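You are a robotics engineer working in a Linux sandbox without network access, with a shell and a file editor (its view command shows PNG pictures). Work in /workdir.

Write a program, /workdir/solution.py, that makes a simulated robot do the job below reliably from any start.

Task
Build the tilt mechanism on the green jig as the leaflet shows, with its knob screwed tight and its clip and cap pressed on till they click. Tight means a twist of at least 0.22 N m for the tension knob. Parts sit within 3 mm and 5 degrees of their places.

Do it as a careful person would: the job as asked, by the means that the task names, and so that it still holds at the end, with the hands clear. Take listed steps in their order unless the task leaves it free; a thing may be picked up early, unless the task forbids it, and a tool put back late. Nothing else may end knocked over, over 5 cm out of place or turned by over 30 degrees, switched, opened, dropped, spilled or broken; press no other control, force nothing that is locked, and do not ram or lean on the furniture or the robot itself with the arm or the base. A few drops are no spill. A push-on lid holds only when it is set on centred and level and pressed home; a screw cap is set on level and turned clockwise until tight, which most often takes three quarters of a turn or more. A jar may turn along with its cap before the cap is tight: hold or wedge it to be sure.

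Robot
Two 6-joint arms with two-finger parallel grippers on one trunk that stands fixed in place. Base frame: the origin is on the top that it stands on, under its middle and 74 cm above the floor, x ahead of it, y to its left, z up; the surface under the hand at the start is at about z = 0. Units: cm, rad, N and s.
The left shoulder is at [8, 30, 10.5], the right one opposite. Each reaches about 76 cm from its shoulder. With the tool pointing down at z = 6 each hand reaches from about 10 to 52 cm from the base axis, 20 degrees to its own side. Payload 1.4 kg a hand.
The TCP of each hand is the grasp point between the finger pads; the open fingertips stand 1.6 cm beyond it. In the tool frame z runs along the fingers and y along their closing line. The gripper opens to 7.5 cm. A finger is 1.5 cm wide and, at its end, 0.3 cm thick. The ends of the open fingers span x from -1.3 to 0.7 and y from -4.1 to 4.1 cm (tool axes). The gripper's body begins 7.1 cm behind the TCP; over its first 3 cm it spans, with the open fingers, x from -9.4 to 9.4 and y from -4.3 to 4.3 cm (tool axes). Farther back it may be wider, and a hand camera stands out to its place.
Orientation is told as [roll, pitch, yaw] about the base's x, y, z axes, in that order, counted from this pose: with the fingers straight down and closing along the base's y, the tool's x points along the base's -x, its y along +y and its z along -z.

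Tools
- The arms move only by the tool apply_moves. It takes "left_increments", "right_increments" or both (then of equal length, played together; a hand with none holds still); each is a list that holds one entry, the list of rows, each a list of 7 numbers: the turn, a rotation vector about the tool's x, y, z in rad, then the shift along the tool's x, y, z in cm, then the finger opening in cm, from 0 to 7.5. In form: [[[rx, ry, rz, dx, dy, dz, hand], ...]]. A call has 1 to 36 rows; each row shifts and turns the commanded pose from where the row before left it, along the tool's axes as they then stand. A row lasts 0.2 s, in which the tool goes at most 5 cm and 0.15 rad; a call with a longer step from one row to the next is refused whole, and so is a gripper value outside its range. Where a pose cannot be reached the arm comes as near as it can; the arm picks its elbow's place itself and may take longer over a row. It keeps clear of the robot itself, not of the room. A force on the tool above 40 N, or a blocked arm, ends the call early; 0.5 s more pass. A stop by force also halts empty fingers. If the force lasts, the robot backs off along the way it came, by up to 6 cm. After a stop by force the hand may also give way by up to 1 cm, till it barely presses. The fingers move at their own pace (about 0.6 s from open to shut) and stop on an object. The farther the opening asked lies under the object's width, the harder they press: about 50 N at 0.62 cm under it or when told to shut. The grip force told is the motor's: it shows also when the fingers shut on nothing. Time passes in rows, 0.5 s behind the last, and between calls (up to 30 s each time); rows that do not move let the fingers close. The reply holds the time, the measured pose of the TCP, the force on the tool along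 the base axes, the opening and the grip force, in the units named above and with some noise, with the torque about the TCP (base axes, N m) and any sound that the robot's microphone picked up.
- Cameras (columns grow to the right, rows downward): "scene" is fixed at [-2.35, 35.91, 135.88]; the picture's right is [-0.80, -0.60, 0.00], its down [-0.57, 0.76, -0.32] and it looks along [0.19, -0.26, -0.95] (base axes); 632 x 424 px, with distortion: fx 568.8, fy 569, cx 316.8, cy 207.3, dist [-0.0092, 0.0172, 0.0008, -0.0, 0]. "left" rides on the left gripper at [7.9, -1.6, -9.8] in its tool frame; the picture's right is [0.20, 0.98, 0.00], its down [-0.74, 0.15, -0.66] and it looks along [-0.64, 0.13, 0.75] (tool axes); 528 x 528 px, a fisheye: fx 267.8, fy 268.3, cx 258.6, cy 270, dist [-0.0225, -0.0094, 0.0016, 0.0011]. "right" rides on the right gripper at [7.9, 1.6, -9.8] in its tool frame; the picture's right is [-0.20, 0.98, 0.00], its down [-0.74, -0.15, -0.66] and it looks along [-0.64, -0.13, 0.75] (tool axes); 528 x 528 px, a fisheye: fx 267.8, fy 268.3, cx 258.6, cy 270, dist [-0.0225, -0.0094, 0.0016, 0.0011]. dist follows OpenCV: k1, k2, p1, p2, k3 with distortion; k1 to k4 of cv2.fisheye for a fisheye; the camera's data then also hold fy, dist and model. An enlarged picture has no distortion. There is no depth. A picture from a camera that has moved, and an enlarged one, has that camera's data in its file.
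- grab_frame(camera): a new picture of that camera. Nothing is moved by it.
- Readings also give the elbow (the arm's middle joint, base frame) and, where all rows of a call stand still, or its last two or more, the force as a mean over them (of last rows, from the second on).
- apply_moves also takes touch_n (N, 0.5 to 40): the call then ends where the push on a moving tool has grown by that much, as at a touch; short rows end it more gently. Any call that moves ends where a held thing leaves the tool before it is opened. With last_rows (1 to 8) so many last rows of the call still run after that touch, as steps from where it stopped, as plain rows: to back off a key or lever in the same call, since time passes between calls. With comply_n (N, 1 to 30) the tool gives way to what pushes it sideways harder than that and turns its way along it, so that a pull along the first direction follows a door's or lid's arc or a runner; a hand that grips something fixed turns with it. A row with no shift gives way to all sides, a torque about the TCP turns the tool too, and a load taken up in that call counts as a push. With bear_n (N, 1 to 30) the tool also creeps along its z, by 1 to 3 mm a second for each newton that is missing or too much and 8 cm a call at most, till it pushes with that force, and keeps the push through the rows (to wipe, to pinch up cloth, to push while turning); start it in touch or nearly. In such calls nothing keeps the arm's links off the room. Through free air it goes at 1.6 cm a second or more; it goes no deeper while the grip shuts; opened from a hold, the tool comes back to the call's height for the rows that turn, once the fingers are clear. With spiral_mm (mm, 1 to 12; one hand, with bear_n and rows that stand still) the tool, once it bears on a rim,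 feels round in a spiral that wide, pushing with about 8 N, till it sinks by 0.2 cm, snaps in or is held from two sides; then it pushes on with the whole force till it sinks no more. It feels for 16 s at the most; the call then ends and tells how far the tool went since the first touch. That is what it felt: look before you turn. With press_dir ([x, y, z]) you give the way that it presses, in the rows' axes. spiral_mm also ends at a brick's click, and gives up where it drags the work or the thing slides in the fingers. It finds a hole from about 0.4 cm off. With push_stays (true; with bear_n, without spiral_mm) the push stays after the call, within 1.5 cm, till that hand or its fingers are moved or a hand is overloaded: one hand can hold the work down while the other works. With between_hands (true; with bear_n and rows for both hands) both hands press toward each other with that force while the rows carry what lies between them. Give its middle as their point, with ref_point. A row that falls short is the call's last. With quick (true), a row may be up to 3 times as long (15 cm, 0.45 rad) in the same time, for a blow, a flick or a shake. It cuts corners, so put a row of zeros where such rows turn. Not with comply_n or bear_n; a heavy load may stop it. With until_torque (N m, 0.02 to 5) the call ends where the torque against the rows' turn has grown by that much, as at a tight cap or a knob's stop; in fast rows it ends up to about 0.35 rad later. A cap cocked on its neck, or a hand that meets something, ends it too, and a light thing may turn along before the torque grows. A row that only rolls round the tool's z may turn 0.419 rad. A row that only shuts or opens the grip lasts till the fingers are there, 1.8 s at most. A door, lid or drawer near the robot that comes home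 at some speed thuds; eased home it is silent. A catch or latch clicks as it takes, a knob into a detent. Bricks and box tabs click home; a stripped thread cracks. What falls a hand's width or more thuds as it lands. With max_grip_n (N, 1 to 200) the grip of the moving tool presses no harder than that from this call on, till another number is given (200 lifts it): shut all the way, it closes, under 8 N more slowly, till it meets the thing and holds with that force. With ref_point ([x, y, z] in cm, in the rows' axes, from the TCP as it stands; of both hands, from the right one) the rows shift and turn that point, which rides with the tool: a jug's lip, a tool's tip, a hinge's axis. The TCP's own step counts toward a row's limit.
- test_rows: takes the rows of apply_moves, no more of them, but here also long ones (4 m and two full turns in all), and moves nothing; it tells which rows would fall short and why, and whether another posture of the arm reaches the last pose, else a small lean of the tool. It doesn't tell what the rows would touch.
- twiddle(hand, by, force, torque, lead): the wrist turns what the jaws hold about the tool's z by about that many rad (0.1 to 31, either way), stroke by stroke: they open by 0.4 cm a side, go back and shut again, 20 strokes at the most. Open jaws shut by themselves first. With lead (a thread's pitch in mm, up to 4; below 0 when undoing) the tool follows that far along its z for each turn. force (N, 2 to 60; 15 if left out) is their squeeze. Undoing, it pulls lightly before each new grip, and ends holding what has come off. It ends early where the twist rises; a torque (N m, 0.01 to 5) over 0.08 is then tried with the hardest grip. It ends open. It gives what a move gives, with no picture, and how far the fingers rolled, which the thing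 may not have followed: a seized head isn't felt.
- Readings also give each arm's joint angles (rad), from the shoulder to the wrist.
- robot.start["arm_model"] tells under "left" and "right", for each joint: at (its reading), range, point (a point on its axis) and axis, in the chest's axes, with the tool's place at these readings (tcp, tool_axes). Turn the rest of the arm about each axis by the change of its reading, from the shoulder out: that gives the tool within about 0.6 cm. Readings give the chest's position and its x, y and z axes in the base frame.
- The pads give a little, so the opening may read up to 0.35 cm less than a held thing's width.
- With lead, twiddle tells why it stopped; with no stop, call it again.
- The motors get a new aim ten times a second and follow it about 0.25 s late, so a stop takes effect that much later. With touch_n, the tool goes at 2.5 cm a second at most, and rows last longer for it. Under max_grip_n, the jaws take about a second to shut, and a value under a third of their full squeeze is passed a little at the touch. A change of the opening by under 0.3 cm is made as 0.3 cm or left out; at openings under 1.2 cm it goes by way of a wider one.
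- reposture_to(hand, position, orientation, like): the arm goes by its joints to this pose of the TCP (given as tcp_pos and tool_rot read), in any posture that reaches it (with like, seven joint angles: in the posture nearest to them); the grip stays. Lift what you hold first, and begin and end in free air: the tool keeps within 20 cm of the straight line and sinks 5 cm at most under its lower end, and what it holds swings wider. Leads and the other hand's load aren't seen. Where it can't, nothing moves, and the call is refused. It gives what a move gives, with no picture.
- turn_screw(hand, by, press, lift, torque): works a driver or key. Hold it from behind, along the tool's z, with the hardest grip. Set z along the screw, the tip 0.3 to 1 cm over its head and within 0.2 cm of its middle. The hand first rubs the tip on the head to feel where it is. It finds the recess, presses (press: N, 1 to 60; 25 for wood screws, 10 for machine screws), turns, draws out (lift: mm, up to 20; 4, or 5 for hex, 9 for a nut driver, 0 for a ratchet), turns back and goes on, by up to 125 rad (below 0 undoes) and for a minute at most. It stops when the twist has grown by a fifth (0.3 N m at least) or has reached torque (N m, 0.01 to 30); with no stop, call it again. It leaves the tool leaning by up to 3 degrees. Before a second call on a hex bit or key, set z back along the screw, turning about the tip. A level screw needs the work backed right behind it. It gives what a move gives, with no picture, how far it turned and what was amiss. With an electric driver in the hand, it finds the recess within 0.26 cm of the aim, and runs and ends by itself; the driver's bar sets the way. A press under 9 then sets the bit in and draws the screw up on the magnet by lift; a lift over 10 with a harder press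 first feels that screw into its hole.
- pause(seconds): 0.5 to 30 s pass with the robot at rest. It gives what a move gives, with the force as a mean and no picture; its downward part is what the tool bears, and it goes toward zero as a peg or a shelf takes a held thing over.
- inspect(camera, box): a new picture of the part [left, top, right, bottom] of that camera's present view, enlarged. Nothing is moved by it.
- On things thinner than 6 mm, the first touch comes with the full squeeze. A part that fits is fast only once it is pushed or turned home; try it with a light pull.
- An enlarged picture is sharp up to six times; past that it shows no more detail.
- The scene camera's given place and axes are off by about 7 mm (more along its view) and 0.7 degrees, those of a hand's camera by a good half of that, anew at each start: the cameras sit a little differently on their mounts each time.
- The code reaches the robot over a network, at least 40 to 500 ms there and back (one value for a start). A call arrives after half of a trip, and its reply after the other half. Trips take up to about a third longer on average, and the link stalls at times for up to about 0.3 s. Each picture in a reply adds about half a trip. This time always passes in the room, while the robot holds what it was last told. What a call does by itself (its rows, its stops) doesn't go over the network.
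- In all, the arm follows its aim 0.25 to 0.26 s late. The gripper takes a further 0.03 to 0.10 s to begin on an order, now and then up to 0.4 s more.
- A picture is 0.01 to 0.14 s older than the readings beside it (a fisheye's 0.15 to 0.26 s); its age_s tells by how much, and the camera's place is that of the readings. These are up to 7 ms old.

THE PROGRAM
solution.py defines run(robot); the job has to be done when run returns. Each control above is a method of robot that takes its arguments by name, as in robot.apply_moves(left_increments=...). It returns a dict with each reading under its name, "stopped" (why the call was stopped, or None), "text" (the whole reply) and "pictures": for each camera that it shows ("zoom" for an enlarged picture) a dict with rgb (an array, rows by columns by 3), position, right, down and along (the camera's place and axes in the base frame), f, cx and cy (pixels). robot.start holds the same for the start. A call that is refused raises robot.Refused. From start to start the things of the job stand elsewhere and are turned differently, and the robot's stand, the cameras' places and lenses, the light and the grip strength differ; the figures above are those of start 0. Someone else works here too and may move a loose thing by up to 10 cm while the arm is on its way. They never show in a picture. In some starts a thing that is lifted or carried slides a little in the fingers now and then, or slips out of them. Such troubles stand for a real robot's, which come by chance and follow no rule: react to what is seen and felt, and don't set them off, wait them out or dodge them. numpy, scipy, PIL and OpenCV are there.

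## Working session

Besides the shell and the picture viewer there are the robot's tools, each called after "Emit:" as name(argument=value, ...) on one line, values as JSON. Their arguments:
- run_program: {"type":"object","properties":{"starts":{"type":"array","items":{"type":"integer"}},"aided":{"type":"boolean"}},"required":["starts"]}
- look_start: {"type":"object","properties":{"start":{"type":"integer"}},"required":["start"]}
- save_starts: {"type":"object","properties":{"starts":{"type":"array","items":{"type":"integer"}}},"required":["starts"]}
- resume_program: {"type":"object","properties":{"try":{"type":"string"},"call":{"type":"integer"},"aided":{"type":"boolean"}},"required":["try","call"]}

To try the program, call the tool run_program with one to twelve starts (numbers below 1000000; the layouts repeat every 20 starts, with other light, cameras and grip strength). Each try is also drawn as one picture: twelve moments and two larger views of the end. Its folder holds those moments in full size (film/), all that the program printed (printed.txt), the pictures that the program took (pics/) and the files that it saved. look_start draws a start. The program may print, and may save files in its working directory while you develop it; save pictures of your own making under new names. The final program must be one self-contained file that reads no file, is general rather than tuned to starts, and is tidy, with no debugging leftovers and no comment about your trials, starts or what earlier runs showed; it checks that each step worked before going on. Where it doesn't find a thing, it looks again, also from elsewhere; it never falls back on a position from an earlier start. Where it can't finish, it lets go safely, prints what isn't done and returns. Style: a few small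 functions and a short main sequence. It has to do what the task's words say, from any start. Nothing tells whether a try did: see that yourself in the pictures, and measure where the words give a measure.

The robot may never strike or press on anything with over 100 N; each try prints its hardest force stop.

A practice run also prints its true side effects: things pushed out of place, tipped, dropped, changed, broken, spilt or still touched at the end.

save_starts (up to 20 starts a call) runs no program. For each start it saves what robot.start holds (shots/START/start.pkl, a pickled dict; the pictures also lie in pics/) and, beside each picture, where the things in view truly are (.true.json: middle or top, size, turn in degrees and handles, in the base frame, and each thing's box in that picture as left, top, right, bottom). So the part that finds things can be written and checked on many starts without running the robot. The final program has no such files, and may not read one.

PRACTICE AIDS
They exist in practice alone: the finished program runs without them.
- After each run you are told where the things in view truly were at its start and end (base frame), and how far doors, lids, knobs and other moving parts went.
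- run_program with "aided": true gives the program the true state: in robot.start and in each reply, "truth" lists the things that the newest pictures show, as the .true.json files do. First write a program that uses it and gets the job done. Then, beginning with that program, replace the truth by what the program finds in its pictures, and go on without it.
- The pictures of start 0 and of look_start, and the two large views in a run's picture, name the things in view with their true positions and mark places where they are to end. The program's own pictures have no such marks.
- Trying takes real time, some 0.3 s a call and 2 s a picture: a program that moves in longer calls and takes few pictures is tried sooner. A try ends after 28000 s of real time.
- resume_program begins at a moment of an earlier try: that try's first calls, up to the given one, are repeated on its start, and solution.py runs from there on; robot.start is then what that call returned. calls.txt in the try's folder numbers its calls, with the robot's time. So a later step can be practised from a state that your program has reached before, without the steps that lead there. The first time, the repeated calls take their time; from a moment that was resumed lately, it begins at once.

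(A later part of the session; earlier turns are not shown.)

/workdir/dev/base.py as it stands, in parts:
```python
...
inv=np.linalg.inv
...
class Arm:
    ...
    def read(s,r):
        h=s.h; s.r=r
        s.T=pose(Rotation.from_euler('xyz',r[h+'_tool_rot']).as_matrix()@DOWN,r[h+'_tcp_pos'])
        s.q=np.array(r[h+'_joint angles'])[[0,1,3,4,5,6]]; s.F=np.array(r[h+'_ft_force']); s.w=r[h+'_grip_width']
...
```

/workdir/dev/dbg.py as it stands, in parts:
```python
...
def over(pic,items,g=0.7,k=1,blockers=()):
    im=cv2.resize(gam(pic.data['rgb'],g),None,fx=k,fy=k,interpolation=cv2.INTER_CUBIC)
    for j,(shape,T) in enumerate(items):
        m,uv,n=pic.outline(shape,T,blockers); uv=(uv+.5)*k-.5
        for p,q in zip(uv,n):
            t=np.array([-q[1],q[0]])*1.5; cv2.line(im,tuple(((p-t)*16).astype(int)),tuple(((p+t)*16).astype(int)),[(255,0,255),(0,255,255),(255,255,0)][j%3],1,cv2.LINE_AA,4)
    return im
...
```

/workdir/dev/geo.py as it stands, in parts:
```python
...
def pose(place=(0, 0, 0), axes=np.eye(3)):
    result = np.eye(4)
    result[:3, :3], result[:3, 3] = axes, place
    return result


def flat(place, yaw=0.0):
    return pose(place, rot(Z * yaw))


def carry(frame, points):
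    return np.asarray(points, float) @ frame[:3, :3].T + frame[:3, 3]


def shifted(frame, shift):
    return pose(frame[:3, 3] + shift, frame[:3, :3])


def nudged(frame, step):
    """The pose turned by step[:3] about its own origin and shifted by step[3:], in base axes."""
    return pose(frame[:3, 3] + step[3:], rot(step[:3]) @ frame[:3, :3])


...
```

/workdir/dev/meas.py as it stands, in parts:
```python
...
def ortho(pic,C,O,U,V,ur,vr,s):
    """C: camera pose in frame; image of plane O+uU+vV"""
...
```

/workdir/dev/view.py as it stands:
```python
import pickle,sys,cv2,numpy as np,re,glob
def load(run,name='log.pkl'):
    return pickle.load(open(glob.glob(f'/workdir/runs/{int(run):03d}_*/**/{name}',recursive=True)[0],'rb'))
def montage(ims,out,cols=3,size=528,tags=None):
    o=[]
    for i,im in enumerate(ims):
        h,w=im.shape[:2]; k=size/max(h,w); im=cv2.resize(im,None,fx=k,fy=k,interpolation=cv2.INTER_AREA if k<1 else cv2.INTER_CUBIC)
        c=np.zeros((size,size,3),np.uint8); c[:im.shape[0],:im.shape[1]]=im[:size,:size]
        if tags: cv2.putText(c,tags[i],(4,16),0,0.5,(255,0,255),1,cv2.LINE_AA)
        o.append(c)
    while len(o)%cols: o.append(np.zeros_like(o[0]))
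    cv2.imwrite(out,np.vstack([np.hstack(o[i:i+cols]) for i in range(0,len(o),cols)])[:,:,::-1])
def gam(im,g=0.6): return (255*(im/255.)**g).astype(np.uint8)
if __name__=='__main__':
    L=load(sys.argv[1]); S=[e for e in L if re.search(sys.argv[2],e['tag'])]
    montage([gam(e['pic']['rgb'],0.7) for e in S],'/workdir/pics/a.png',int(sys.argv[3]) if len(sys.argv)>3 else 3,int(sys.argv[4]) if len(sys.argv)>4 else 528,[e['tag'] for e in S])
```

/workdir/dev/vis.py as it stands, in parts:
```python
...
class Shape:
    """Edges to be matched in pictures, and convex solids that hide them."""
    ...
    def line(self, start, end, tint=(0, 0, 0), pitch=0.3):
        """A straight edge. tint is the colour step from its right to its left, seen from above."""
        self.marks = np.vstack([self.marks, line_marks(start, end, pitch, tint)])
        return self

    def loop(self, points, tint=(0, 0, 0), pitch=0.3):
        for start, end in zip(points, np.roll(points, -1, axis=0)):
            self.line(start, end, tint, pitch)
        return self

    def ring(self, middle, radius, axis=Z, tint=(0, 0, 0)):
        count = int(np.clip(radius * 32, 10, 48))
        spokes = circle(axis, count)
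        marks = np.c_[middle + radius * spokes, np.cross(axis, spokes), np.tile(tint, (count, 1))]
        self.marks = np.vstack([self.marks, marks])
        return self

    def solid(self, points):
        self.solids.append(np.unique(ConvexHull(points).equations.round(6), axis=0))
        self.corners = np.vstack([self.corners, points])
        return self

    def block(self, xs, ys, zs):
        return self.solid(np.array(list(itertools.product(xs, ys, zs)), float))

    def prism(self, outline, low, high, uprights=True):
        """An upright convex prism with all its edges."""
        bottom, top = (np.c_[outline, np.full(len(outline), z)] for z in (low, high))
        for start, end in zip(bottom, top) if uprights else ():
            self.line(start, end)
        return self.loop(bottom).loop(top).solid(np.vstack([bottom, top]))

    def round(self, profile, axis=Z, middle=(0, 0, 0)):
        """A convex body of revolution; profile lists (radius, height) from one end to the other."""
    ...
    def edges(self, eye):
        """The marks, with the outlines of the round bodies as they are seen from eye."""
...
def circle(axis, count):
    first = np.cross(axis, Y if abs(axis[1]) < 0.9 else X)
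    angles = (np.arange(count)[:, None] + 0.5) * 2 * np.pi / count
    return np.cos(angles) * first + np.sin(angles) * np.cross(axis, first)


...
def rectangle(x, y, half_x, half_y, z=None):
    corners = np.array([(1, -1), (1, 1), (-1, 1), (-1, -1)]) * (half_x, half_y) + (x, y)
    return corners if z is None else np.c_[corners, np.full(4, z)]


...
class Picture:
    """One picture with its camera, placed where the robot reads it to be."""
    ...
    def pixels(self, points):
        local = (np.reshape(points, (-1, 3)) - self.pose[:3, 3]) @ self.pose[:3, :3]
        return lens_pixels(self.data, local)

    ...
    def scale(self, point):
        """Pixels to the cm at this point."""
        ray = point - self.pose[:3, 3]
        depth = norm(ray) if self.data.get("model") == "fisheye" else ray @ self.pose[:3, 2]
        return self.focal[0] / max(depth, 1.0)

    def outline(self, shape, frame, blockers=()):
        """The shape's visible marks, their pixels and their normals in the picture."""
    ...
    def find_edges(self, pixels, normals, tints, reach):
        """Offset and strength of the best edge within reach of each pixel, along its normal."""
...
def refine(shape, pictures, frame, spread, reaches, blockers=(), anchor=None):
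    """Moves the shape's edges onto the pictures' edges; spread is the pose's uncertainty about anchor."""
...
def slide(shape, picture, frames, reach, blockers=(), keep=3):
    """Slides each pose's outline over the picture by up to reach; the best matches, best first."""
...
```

View /workdir/pics/a.png

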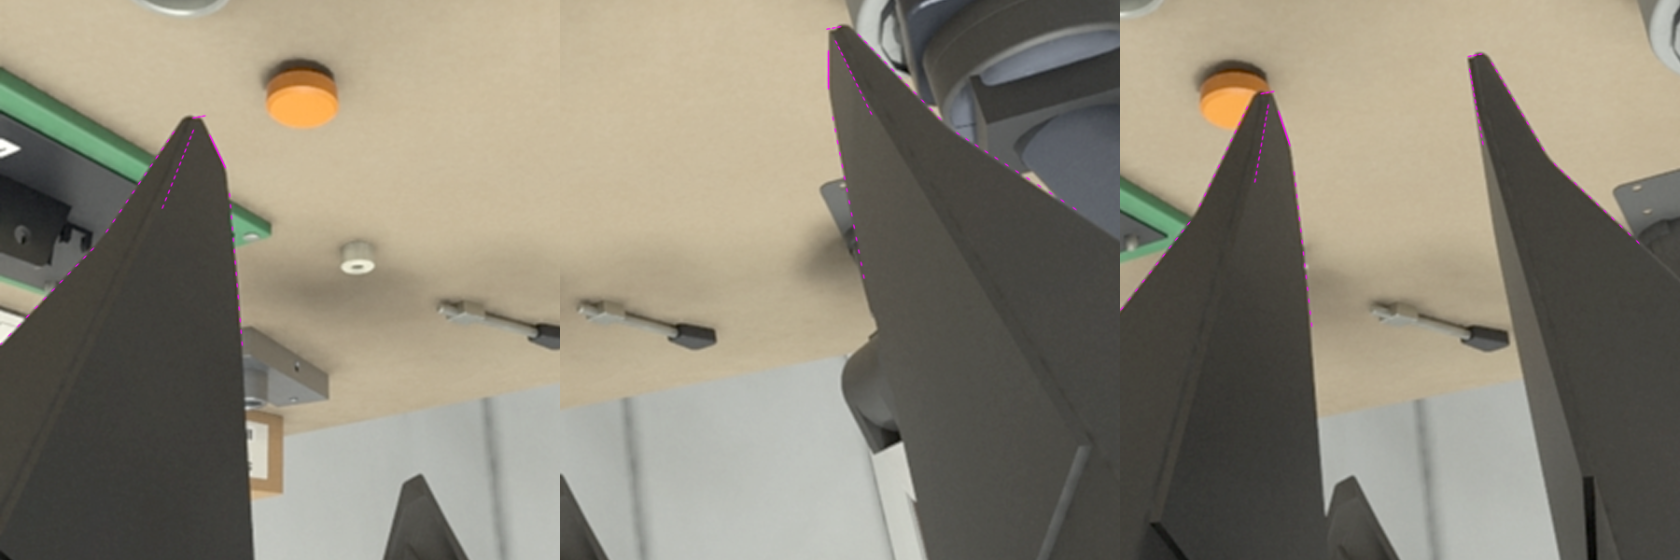

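```bash
cd /workdir/dev; cat > pfit.py <<'E'
for f in 'geo vis dbg'.split(): exec(open(f+'.py').read())
def fingers(w):
    hand=Shape()
    for s in(-1,1):
        def at(x,out,z): return np.array([x,s*(w/2+out),z])
        hand.line(at(.5,0,1.6),at(-.48,0,1.6),pitch=.1).line(at(-.48,0,1.6),at(-2.51,0,-.9),pitch=.15).line(at(.66,0,1.6),at(.66,.26,1.6),pitch=.08)
        hand.line(at(.7,.31,1.4),at(.7,.754,-1.164),pitch=.15).line(at(.7,.754,-1.164),at(.77,1.449,-3),pitch=.15)
        hand.solid([at(x,o,z) for z,xs,os in[(1.6,(-.48,.66),(0,.26)),(-1.16,(-2.72,.7),(0,.75))] for x in xs for o in os])
        hand.solid([at(x,o,z) for z,xs,os in[(-1.16,(-2.72,.7),(0,.75)),(-6,(-9,.75),(.2,2.6))] for x in xs for o in os])
    return hand.block((-9.5,.7),(-4.3,4.3),(-9,-6.4))
def pfit(make,par,free,views,Ts,reaches=(.2,.12,.08,.05,.04),spread=[.05]*3+[1]*3):
    """views: [(pose index, Picture)]"""
    par=dict(par); Ts=list(Ts); T0=list(Ts); p0=dict(par)
    for reach in reaches:
      for rep in range(2):
        sh=make(par); sh2=[make({**par,k:par[k]+1e-5}) for k in free]; nf=len(free); n=nf+6*len(Ts)
        H=np.diag(np.r_[[1/.3**2]*nf,np.tile(np.array(spread)**-2.,len(Ts))]); b=-H@np.r_[[par[k]-p0[k] for k in free],np.ravel([gap(a,c) for a,c in zip(T0,Ts)])]; allm=[]
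        for i,p in views:
            T=Ts[i]; eye=carry(inv(T),p.pose[:3,3]); full=sh.edges(eye); m,uv,nr=p.outline(sh,T)
            if not len(m): continue
            idx=np.argmin(((m[:,None,:6]-full[None,:,:6])**2).sum(2),1)
            win=max(2,reach*p.scale(T[:3,3])); off,g=p.find_edges(uv,nr,m[:,6:],win); w=np.clip((g-.015)/.06,0,1)
            Jm=np.zeros((len(m),n))
            for j,s2 in enumerate(sh2):
                e2=s2.edges(eye)
                if len(e2)==len(full): Jm[:,j]=((p.pixels(carry(T,e2[idx,:3]))-uv)*nr).sum(1)/1e-5
            for j,st in enumerate(1e-5*np.eye(6)): Jm[:,nf+6*i+j]=((p.pixels(carry(nudged(T,st),m[:,:3]))-uv)*nr).sum(1)/1e-5
            sl=max(.6,.3*win); tr=w/(1+(off/sl)**2)**2/(3*sl)**2
            H+=Jm.T@(Jm*tr[:,None]); b+=Jm.T@(off*tr); allm.append(w*(abs(off)<1))
        x=np.linalg.solve(H,b)
        for j,k in enumerate(free): par[k]+=x[j]
        Ts=[nudged(T,x[nf+6*i:nf+6*i+6]) for i,T in enumerate(Ts)]
    sd=np.sqrt(np.diag(inv(H)))
    print(' '.join(f'{k}={par[k]:.3f}({sd[j]:.2f})' for j,k in enumerate(free)),'share',np.round([a.mean() for a in allm],2))
    return par,Ts
def pics_of(L,tags,mount):
    out=[]
    for t in tags:
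        e=L[t]; p=Picture(e['pic']); p.pose=shifted(p.pose,e['T'][:3,:3]@mount); p.blockers=[(fingers(e['w']),e['T'])]; out.append(p)
    return out
def start_fit(sh,p,T,reach=2.5,yaws=(0,)):
    ray=T[:3,3]-p.pose[:3,3]
    c=slide(sh,p,[shifted(T,ray*k)@flat((0,0,0),y) for k in(-.08,-.04,0,.04,.08) for y in yaws],reach)
    return max((refine(sh,[p],C,[.04,.04,.04,1,1,1],(.3,.2,.12,.08,.05)) for C in c),key=lambda f:f.share)
E
cat > m8.py <<'E'
exec(open('pfit.py').read())
L={e['tag']:e for e in load(6)}
e=L['hou0z']; p=Picture(e['pic']); f=start_fit(fingers(7.5),Picture(L['hou0raw']['pic']),e['T'],1.5); ML=-e['T'][:3,:3].T@(f.pose[:3,3]-e['T'][:3,3]); print(ML,f.share)
MR=np.array([-1.03,-.26,.875])
def stop(p): return Shape().round([(p['r'],p['z0']),(p['r'],p['z1']),(p['r2'],1.5)]).ring((0,0,1.5),p['c']).ring((0,0,1.5-p['d']),p['h'])
def disc(p): return Shape().round([(p['r'],p['z0']),(p['r'],p['z1']),(p['r2'],.9)]).ring((0,0,.9),p['c']).ring((0,0,.9-p['d']),p['h'])
def cup(p):
    s=Shape().round([(p['r'],p['z0']),(p['r'],p['z1']),(p['r2'],1.2)]).ring((0,0,1.2),p['c']).ring((0,0,1.2-p['d']),p['h']).ring((0,0,p['fz']),p['fr']); s.solids=[]
    s.solid(np.vstack([circle(Z,16)*2.1+Z*z for z in(0,.26)])); return s
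def cap(p): return Shape().round([(p['r'],p['z0']),(p['r'],p['z1']),(p['r2'],1.8)]).round([(p['pr'],p['pz']),(p['pr'],p['z0'])])
def spring(p): return Shape().round([(p['r'],p['z0']),(p['r'],p['z1'])]).ring((0,0,p['z1']),p['h'])
def knob(p):
    a=np.arange(48)*np.pi/24; s=Shape()
    def o(r,z): rr=r+p['a']*np.cos(8*a); return np.c_[rr*np.cos(a),rr*np.sin(a),np.full(48,z)]
    s.loop(o(p['r'],p['z0'])).loop(o(p['r'],p['z1'])).loop(o(p['r2'],3.0)).ring((0,0,3),p['c'])
    return s.solid(np.vstack([circle(Z,16)*(p['r']-p['a'])+Z*z for z in(0,2.9)]))
ims=[]
for mk,par,fix,tag,T,M in[(stop,dict(r=1.1,z0=.03,z1=1.4,r2=1.0,c=.47,d=.1,h=.37),'r','sto',flat([30.2,16.3,0]),ML),
  (disc,dict(r=1.9,z0=.03,z1=.82,r2=1.82,c=.53,d=.09,h=.44),'r','dis',flat([27.1,-36.6,0]),MR),
  (cup,dict(r=2.1,z0=.05,z1=1.12,r2=2.03,c=1.88,d=.1,h=1.78,fz=.3,fr=.45),'r','cup',flat([21.8,-9.9,0]),MR),
  (cap,dict(r=1.6,z0=.65,z1=1.6,r2=1.4,pr=1.05,pz=.1),'r','cap',flat([22.3,-1.3,0]),MR),
  (spring,dict(r=1.7,z0=.25,z1=3.75,h=1.2),'r','spr',flat([9.6,-15.9,0]),MR),
  (knob,dict(r=2.4,a=.1,z0=.05,z1=2.8,r2=2.2,c=1.1),'r','kno',flat([47.5,-23.8,0],np.radians(35)),MR)]:
    P=pics_of(L,[tag+'0z',tag+'1z'],M); Ts=[start_fit(mk(par),p,T,yaws=(0,.2,.4,.6) if tag=='kno' else (0,)).pose for p in P]
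    print(tag,[np.r_[np.degrees(gap(T,t)[:3]),gap(T,t)[3:]] for t in Ts])
    par,Ts=pfit(mk,par,[k for k in par if k!=fix],list(enumerate(P)),Ts)
    ims+=[over(p,[(mk(par),t)]) for p,t in zip(P,Ts)]
montage(ims,'/workdir/pics/a.png',4,420)
E
python3 m8.py
```

```text
[ 0.23 -0.05  0.21] 0.9920634920634921
sto [array([ 0.65, -0.5 , -0.  ,  0.05,  0.12, -0.07]), array([-0.01, -0.35, -0.  ,  0.2 ,  0.01, -0.03])]
z0=0.170(0.03) z1=1.457(0.03) r2=1.076(0.02) c=0.404(0.02) d=0.100(0.30) h=0.370(0.30) share [0.7  0.61]
dis [array([-0.8 ,  0.07,  0.  , -0.06, -0.14, -0.05]), array([-1.14,  0.5 ,  0.  , -0.02, -0.29,  0.03])]
z0=0.163(0.02) z1=0.902(0.01) r2=1.900(0.01) c=0.431(0.01) d=0.090(0.30) h=0.440(0.30) share [0.97 0.94]
cup [array([ 0.02,  0.11, -0.  ,  0.14,  0.16,  0.12]), array([-0.28, -0.38, -0.  ,  0.12,  0.32,  0.26])]
z0=0.030(0.02) z1=1.151(0.01) r2=2.063(0.01) c=1.877(0.01) d=0.104(0.01) h=1.777(0.01) fz=0.301(0.02) fr=0.464(0.01) share [0.86 0.8 ]
cap [array([ 0.33, -0.31,  0.  ,  0.25,  0.25,  0.24]), array([ 0.45, -0.61, -0.  ,  0.13,  0.57,  0.29])]
z0=0.786(0.02) z1=1.592(0.01) r2=1.402(0.01) pr=1.012(0.05) pz=0.076(0.06) share [0.95 0.84]
spr [array([ 0.94,  0.06, -0.  ,  0.07,  0.39,  0.17]), array([ 0.37, -0.03, -0.  ,  0.07,  0.43,  0.26])]
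z0=0.240(0.21) z1=3.757(0.21) h=1.194(0.01) share [0.72 0.7 ]
kno [array([-0.33,  0.2 ,  1.06,  0.17, -0.16, -0.53]), array([-0.81,  0.09,  0.72,  0.54,  0.1 , -0.25])]
a=0.094(0.01) z0=-0.004(0.03) z1=2.786(0.01) r2=2.201(0.01) c=1.128(0.01) share [0.77 0.79]
```

View /workdir/pics/a.png

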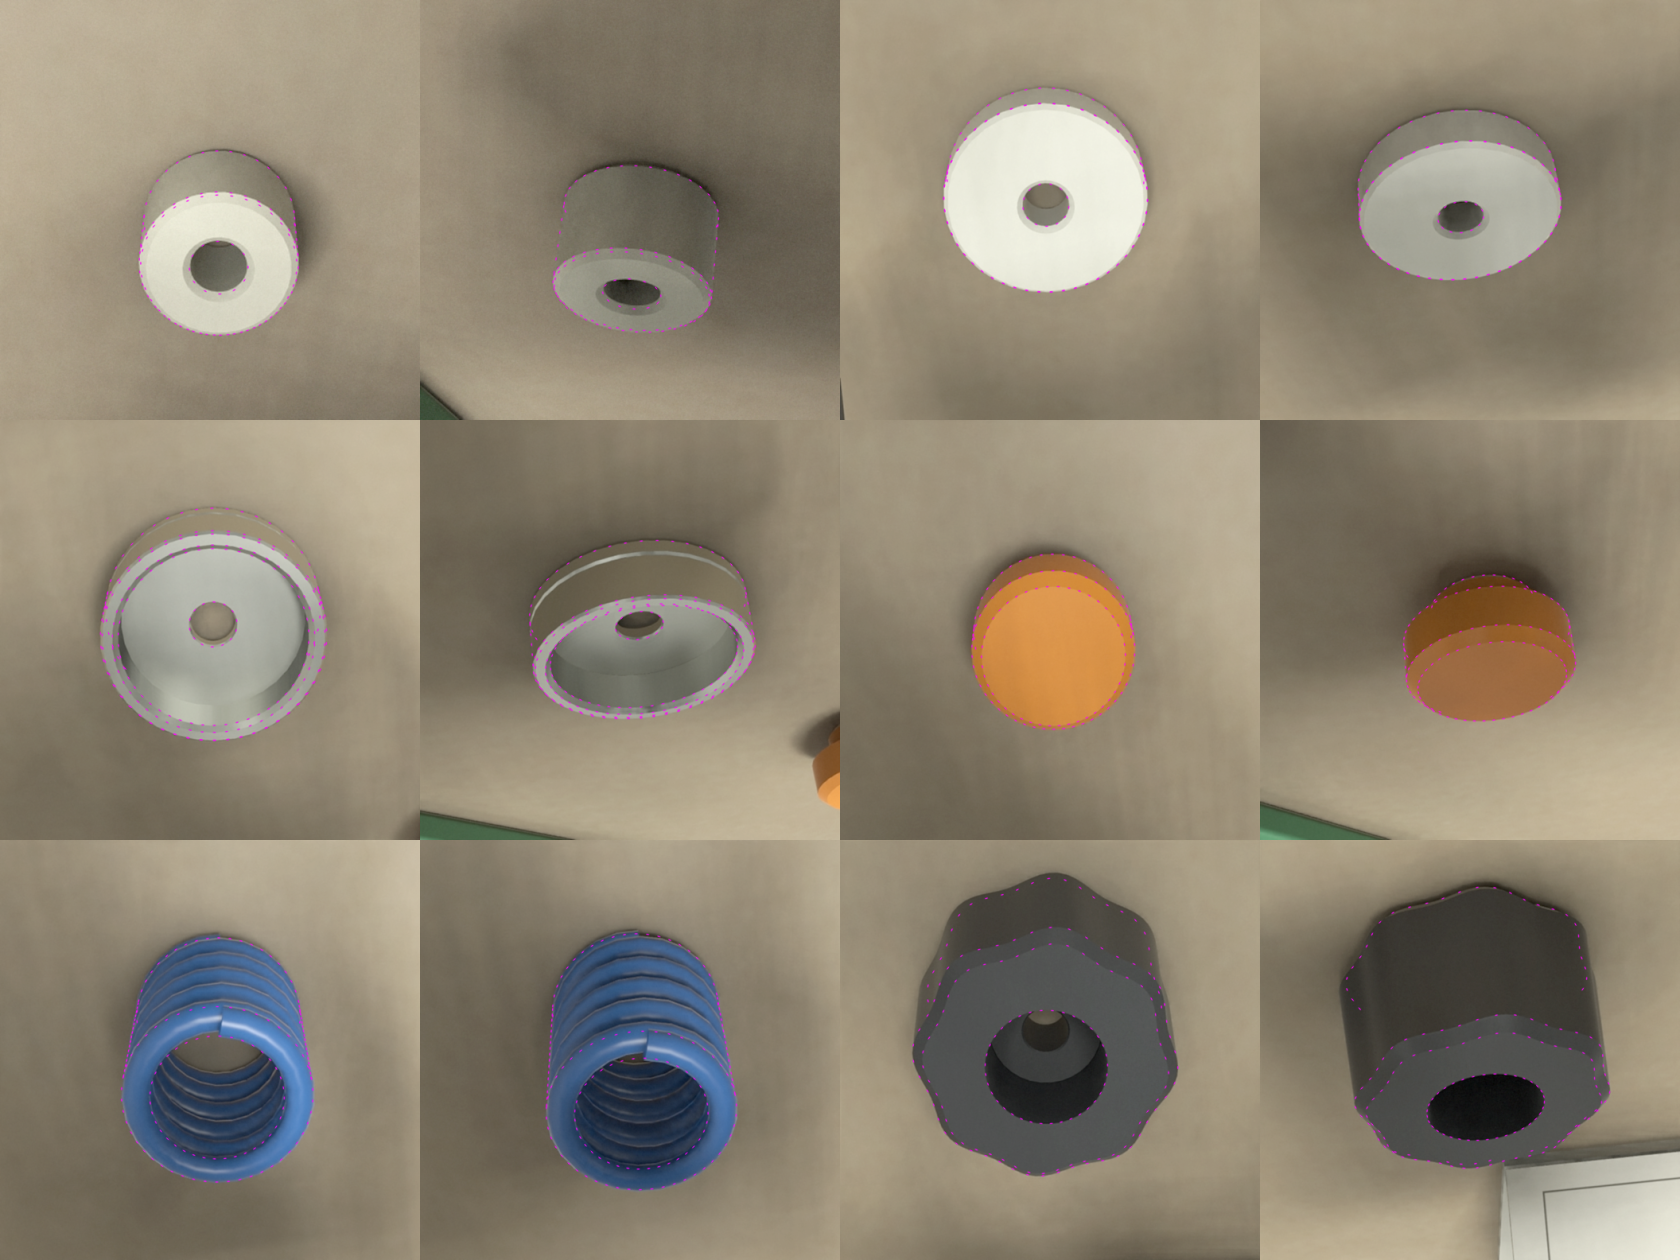

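```bash
cd /workdir/dev; cat > m9.py <<'E'
exec(open('pfit.py').read())
import meas
L={e['tag']:e for e in load(6)}; L.update({e['tag']:e for e in load(5)})
ML=np.array([.23,-.05,.21]); MR=np.array([-1.03,-.26,.875])
def housing(p):
    s=Shape().prism(rectangle(0,0,p['l'],p['w']),p['z0'],p['h'])
    s.round([(p['sr'],p['h']),(p['sr'],p['sh'])],middle=(p['sx'],0,0)).ring((p['sx'],0,p['sh']),p['si']).ring((p['hx'],0,p['h']),p['hr'])
    for k in(-1,1): s.ring((p['px'],k*p['w'],p['pz']),p['pr'],Y)
    return s
par=dict(l=8.7,w=2.8,z0=0.03,h=2.6,sr=1.9,sh=5.2,sx=-3.5,si=1.5,hx=6.3,hr=.48,px=.6,pz=1.2,pr=.45)
T=flat([49.9,32.4,0],np.radians(78)); P=pics_of(L,[f'hou{i}z' for i in range(4)],ML)
Ts=[start_fit(housing(par),p,T).pose for p in P]
par,Ts=pfit(housing,par,[k for k in par if k not in('l','z0')],list(enumerate(P)),Ts,reaches=(.5,.4,.3,.2,.12,.08,.05))
ims=[over(p,[(housing(par),t)]) for p,t in zip(P,Ts)][1::2]
T=flat([27.5,36.7,0],np.radians(-161)); P=pics_of(L,[f'lev{i}z' for i in range(4)],ML)
ims.append(meas.ortho(P[0].data,inv(T)@P[0].pose,[0,0,1.2],[0,1,0],[-1,0,0],(-9.5,9.5),(-3,3),30))
ims[-1]=np.vstack([ims[-1],meas.ortho(P[3].data,inv(T)@P[3].pose,[0,0,0],[0,1,0],[0,0,1],(-9.5,9.5),(-2,4),30)])
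T=flat([33.9,-22.6,0],np.radians(-101+90)); P=pics_of(L,[f'p{i}rest' for i in range(4)],MR)
ims.append(meas.ortho(P[0].data,inv(T)@P[0].pose,[0,0,2.6],[1,0,0],[0,1,0],(-6.5,6.5),(-6,6),45))
ims.append(meas.ortho(P[3].data,inv(T)@P[3].pose,[0,0,0],[0,-1,0],[0,0,1],(-1,6),(0,7.5),75))
ims.append(meas.ortho(P[2].data,inv(T)@P[2].pose,[0,-1.3,0],[1,0,0],[0,0,1],(-3.5,3.5),(0,7.5),75))
montage(ims,'/workdir/pics/a.png',3,570)
E
python3 m9.py
```

```text
w=2.800(0.01) h=2.577(0.03) sr=1.867(0.01) sh=5.184(0.04) sx=-3.671(0.03) si=1.499(0.01) hx=6.330(0.03) hr=0.445(0.02) px=0.579(0.07) pz=1.237(0.07) pr=0.374(0.05) share [0.72 0.76 0.68 0.84]
```

View /workdir/pics/a.png

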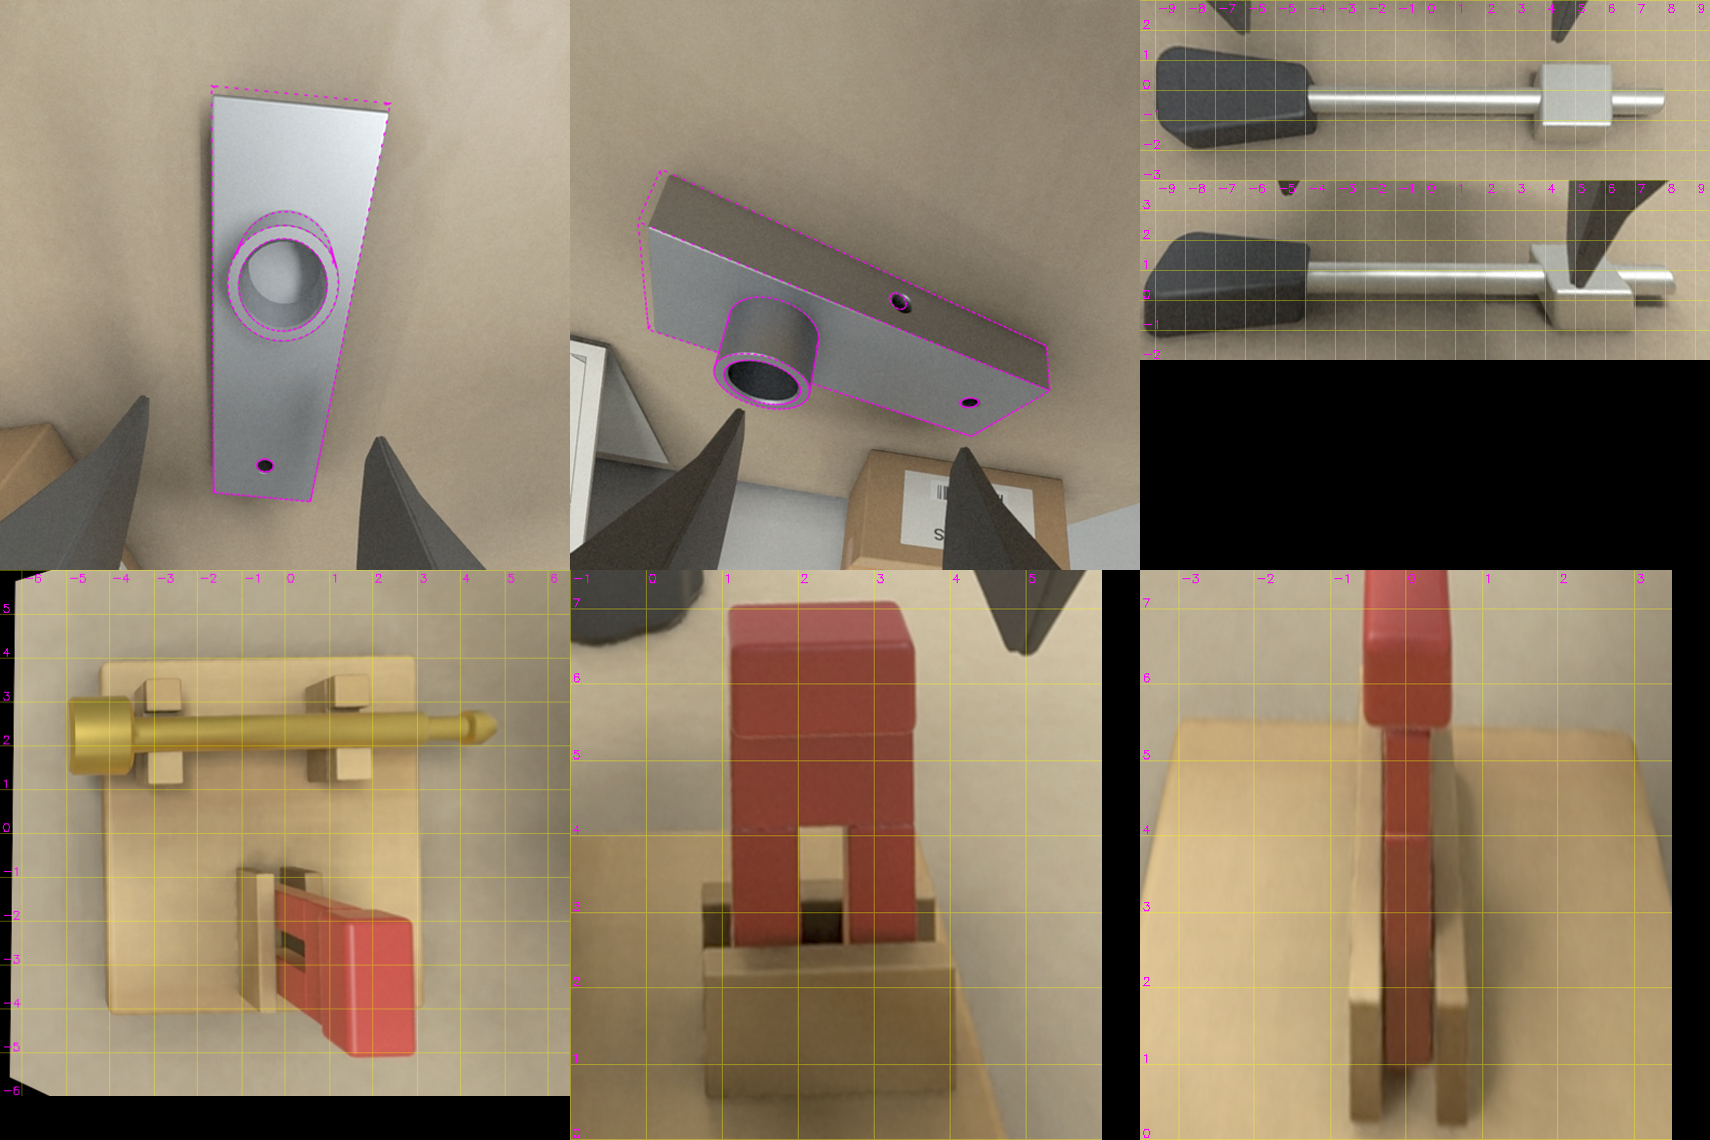

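```bash
cd /workdir/dev; cat > m10.py <<'E'
exec(open('pfit.py').read())
L={e['tag']:e for e in load(6)}; L.update({e['tag']:e for e in load(5)})
ML=np.array([.23,-.05,.21]); MR=np.array([-1.03,-.26,.875])
def housing(p):
    s=Shape().prism(rectangle((p['a']+p['b'])/2,0,(p['b']-p['a'])/2,p['w']),p['z0'],p['h'])
    s.round([(p['sr'],p['h']),(p['sr'],p['sh'])],middle=(p['sx'],0,0)).ring((p['sx'],0,p['sh']),p['si']).ring((0,0,p['h']),p['hr'])
    for k in(-1,1): s.ring((p['px'],k*p['w'],p['pz']),p['pr'],Y)
    return s
par=dict(a=-14.75,b=2.37,w=2.8,z0=0.03,h=2.58,sr=1.87,sh=5.18,sx=-10,si=1.5,hr=.445,px=-5.75,pz=1.2,pr=.45)
T=flat([49.9,32.4,0],np.radians(78))@pose([6.3,0,0]); P=pics_of(L,[f'hou{i}z' for i in range(4)],ML)
Ts=[start_fit(housing(par),p,T).pose for p in P]
par,Ts=pfit(housing,par,[k for k in par if k not in('w','z0')],list(enumerate(P)),Ts)
print([gap(T,t)[3:] for t in Ts])
ims=[over(p,[(housing(par),t)]) for p,t in zip(P,Ts)][3:]
def lever(p):
    s=Shape().prism(rectangle(0,0,p['bx'],p['by']),0.03,p['bz']).round([(p['r'],p['p0']),(p['r'],-p['bx'])],X,(0,0,p['rz'])).round([(p['r'],p['bx']),(p['r'],p['t'])],X,(0,0,p['rz']))
    return s.prism(np.array([(p['p0'],-p['w0']),(p['p0'],p['w0']),(p['p1'],p['w1']),(p['p2'],p['w2']),(p['p2'],-p['w2']),(p['p1'],-p['w1'])]),p['pz0'],p['pz1'],False)
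par=dict(bx=1.1,by=1.0,bz=1.38,r=.35,rz=.7,t=2.85,p0=-9.1,w0=.85,p1=-13.1,w1=1.45,p2=-13.95,w2=.8,pz0=.15,pz1=1.25)
T=flat([27.5,36.7,0],np.radians(-71))@pose([5.4,0,0]); P=pics_of(L,[f'lev{i}z' for i in range(4)],ML)
Ts=[start_fit(lever(par),p,T).pose for p in P]
par,Ts=pfit(lever,par,[k for k in par if k not in('p2',)],list(enumerate(P)),Ts)
print([gap(T,t)[3:] for t in Ts])
ims+=[over(p,[(lever(par),t)]) for p,t in zip(P,Ts)][:2]
def pin(p):
    s=Shape().round([(p['h2'],p['a']),(p['hr'],p['a2']),(p['hr'],0)],X).round([(p['r'],0),(p['r'],p['n0'])],X).round([(p['nr'],p['n0']),(p['nr'],p['n1'])],X)
    return s.round([(p['r'],p['n1']),(p['r'],p['c']),(p['tr'],p['t'])],X)
par=dict(h2=.8,a=-1.5,a2=-1.4,hr=.9,r=.4,n0=6.75,nr=.29,n1=7.55,c=7.75,tr=.15,t=8.2)
T=flat([34.2,-20.2,2.6],np.radians(-11))@pose([-3.35,0,0]); P=pics_of(L,[f'p{i}rest' for i in range(4)],MR)
Ts=[start_fit(pin(par),p,T).pose for p in P]
par,Ts=pfit(pin,par,[k for k in par if k not in('hr',)],list(enumerate(P)),Ts)
print([np.r_[np.degrees(gap(T,t)[:3]),gap(T,t)[3:]] for t in Ts])
ims+=[over(p,[(pin(par),t)]) for p,t in zip(P,Ts)][::3]
def clip(p):
    s=Shape().prism(rectangle(0,0,p['hx'],p['hy']),p['hz'],5.58).prism(rectangle(0,0,p['bx'],p['by']),p['sz'],p['hz'])
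    for k in(-1,1): s.prism(rectangle(0,k*(p['by']+p['sy'])/2,p['bx'],(p['by']-p['sy'])/2),1.2,p['sz'])
    return s
par=dict(hx=.58,hy=1.18,hz=4.4,bx=.32,by=1.2,sz=3.05,sy=.32)
T=flat([33.4,-24.9,1.0],np.radians(-11))
Ts=[start_fit(clip(par),p,T).pose for p in P]
par,Ts=pfit(clip,par,[k for k in par if k not in('by',)],list(enumerate(P)),Ts)
print([np.r_[np.degrees(gap(T,t)[:3]),gap(T,t)[3:]] for t in Ts])
ims+=[over(p,[(clip(par),t)]) for p,t in zip(P,Ts)][3:]
montage(ims,'/workdir/pics/a.png',3,528)
E
python3 m10.py
```

```text
a=-14.873(0.05) b=2.360(0.04) h=2.577(0.03) sr=1.865(0.01) sh=5.192(0.04) sx=-10.144(0.04) si=1.508(0.01) hr=0.418(0.02) px=-5.703(0.05) pz=1.299(0.05) pr=0.427(0.03) share [0.95 0.86 0.89 0.96]
[array([-0.15,  0.19, -0.02]), array([-0.02,  0.28, -0.17]), array([-0.25,  0.11,  0.03]), array([-0.02,  0.14,  0.04])]
bx=1.100(0.30) by=0.985(0.01) bz=1.318(0.05) r=0.379(0.01) rz=0.800(0.05) t=2.862(0.04) p0=-9.100(0.30) w0=0.872(0.02) p1=-13.070(0.11) w1=1.428(0.02) w2=0.746(0.10) pz0=0.104(0.07) pz1=1.332(0.06) share [0.71 0.79 0.73 0.62]
[array([-0.19,  0.29, -0.13]), array([-0.06,  0.22,  0.22]), array([-0.57,  0.68,  0.43]), array([ 0.31,  0.41, -0.46])]
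h2=0.794(0.01) a=-1.475(0.02) a2=-1.377(0.02) r=0.403(0.01) n0=6.723(0.06) nr=0.288(0.01) n1=7.590(0.07) c=7.704(0.07) tr=0.227(0.05) t=8.247(0.09) share [0.7  0.67 0.73 0.75]
[array([ 0.04,  0.21,  1.27,  0.01, -0.16, -0.2 ]), array([ 0.12,  0.66,  2.16, -0.05,  0.41, -0.78]), array([-0.16, -0.89,  1.6 , -0.16, -0.18, -0.26]), array([0.04, 0.2 , 1.19, 0.05, 0.01, 0.07])]
hx=0.594(0.01) hy=1.186(0.01) hz=4.456(0.02) bx=0.329(0.01) sz=3.054(0.03) sy=0.311(0.01) share [0.72 0.72 0.87 0.88]
[array([-0.55,  0.05, -1.43,  0.37, -0.33, -0.46]), array([-0.09,  0.18,  1.47,  0.29,  0.01, -0.12]), array([ 1.48,  0.28,  0.93,  0.01, -0.12, -0.21]), array([-0.94,  0.51,  0.18,  0.35, -0.1 ,  0.01])]
```

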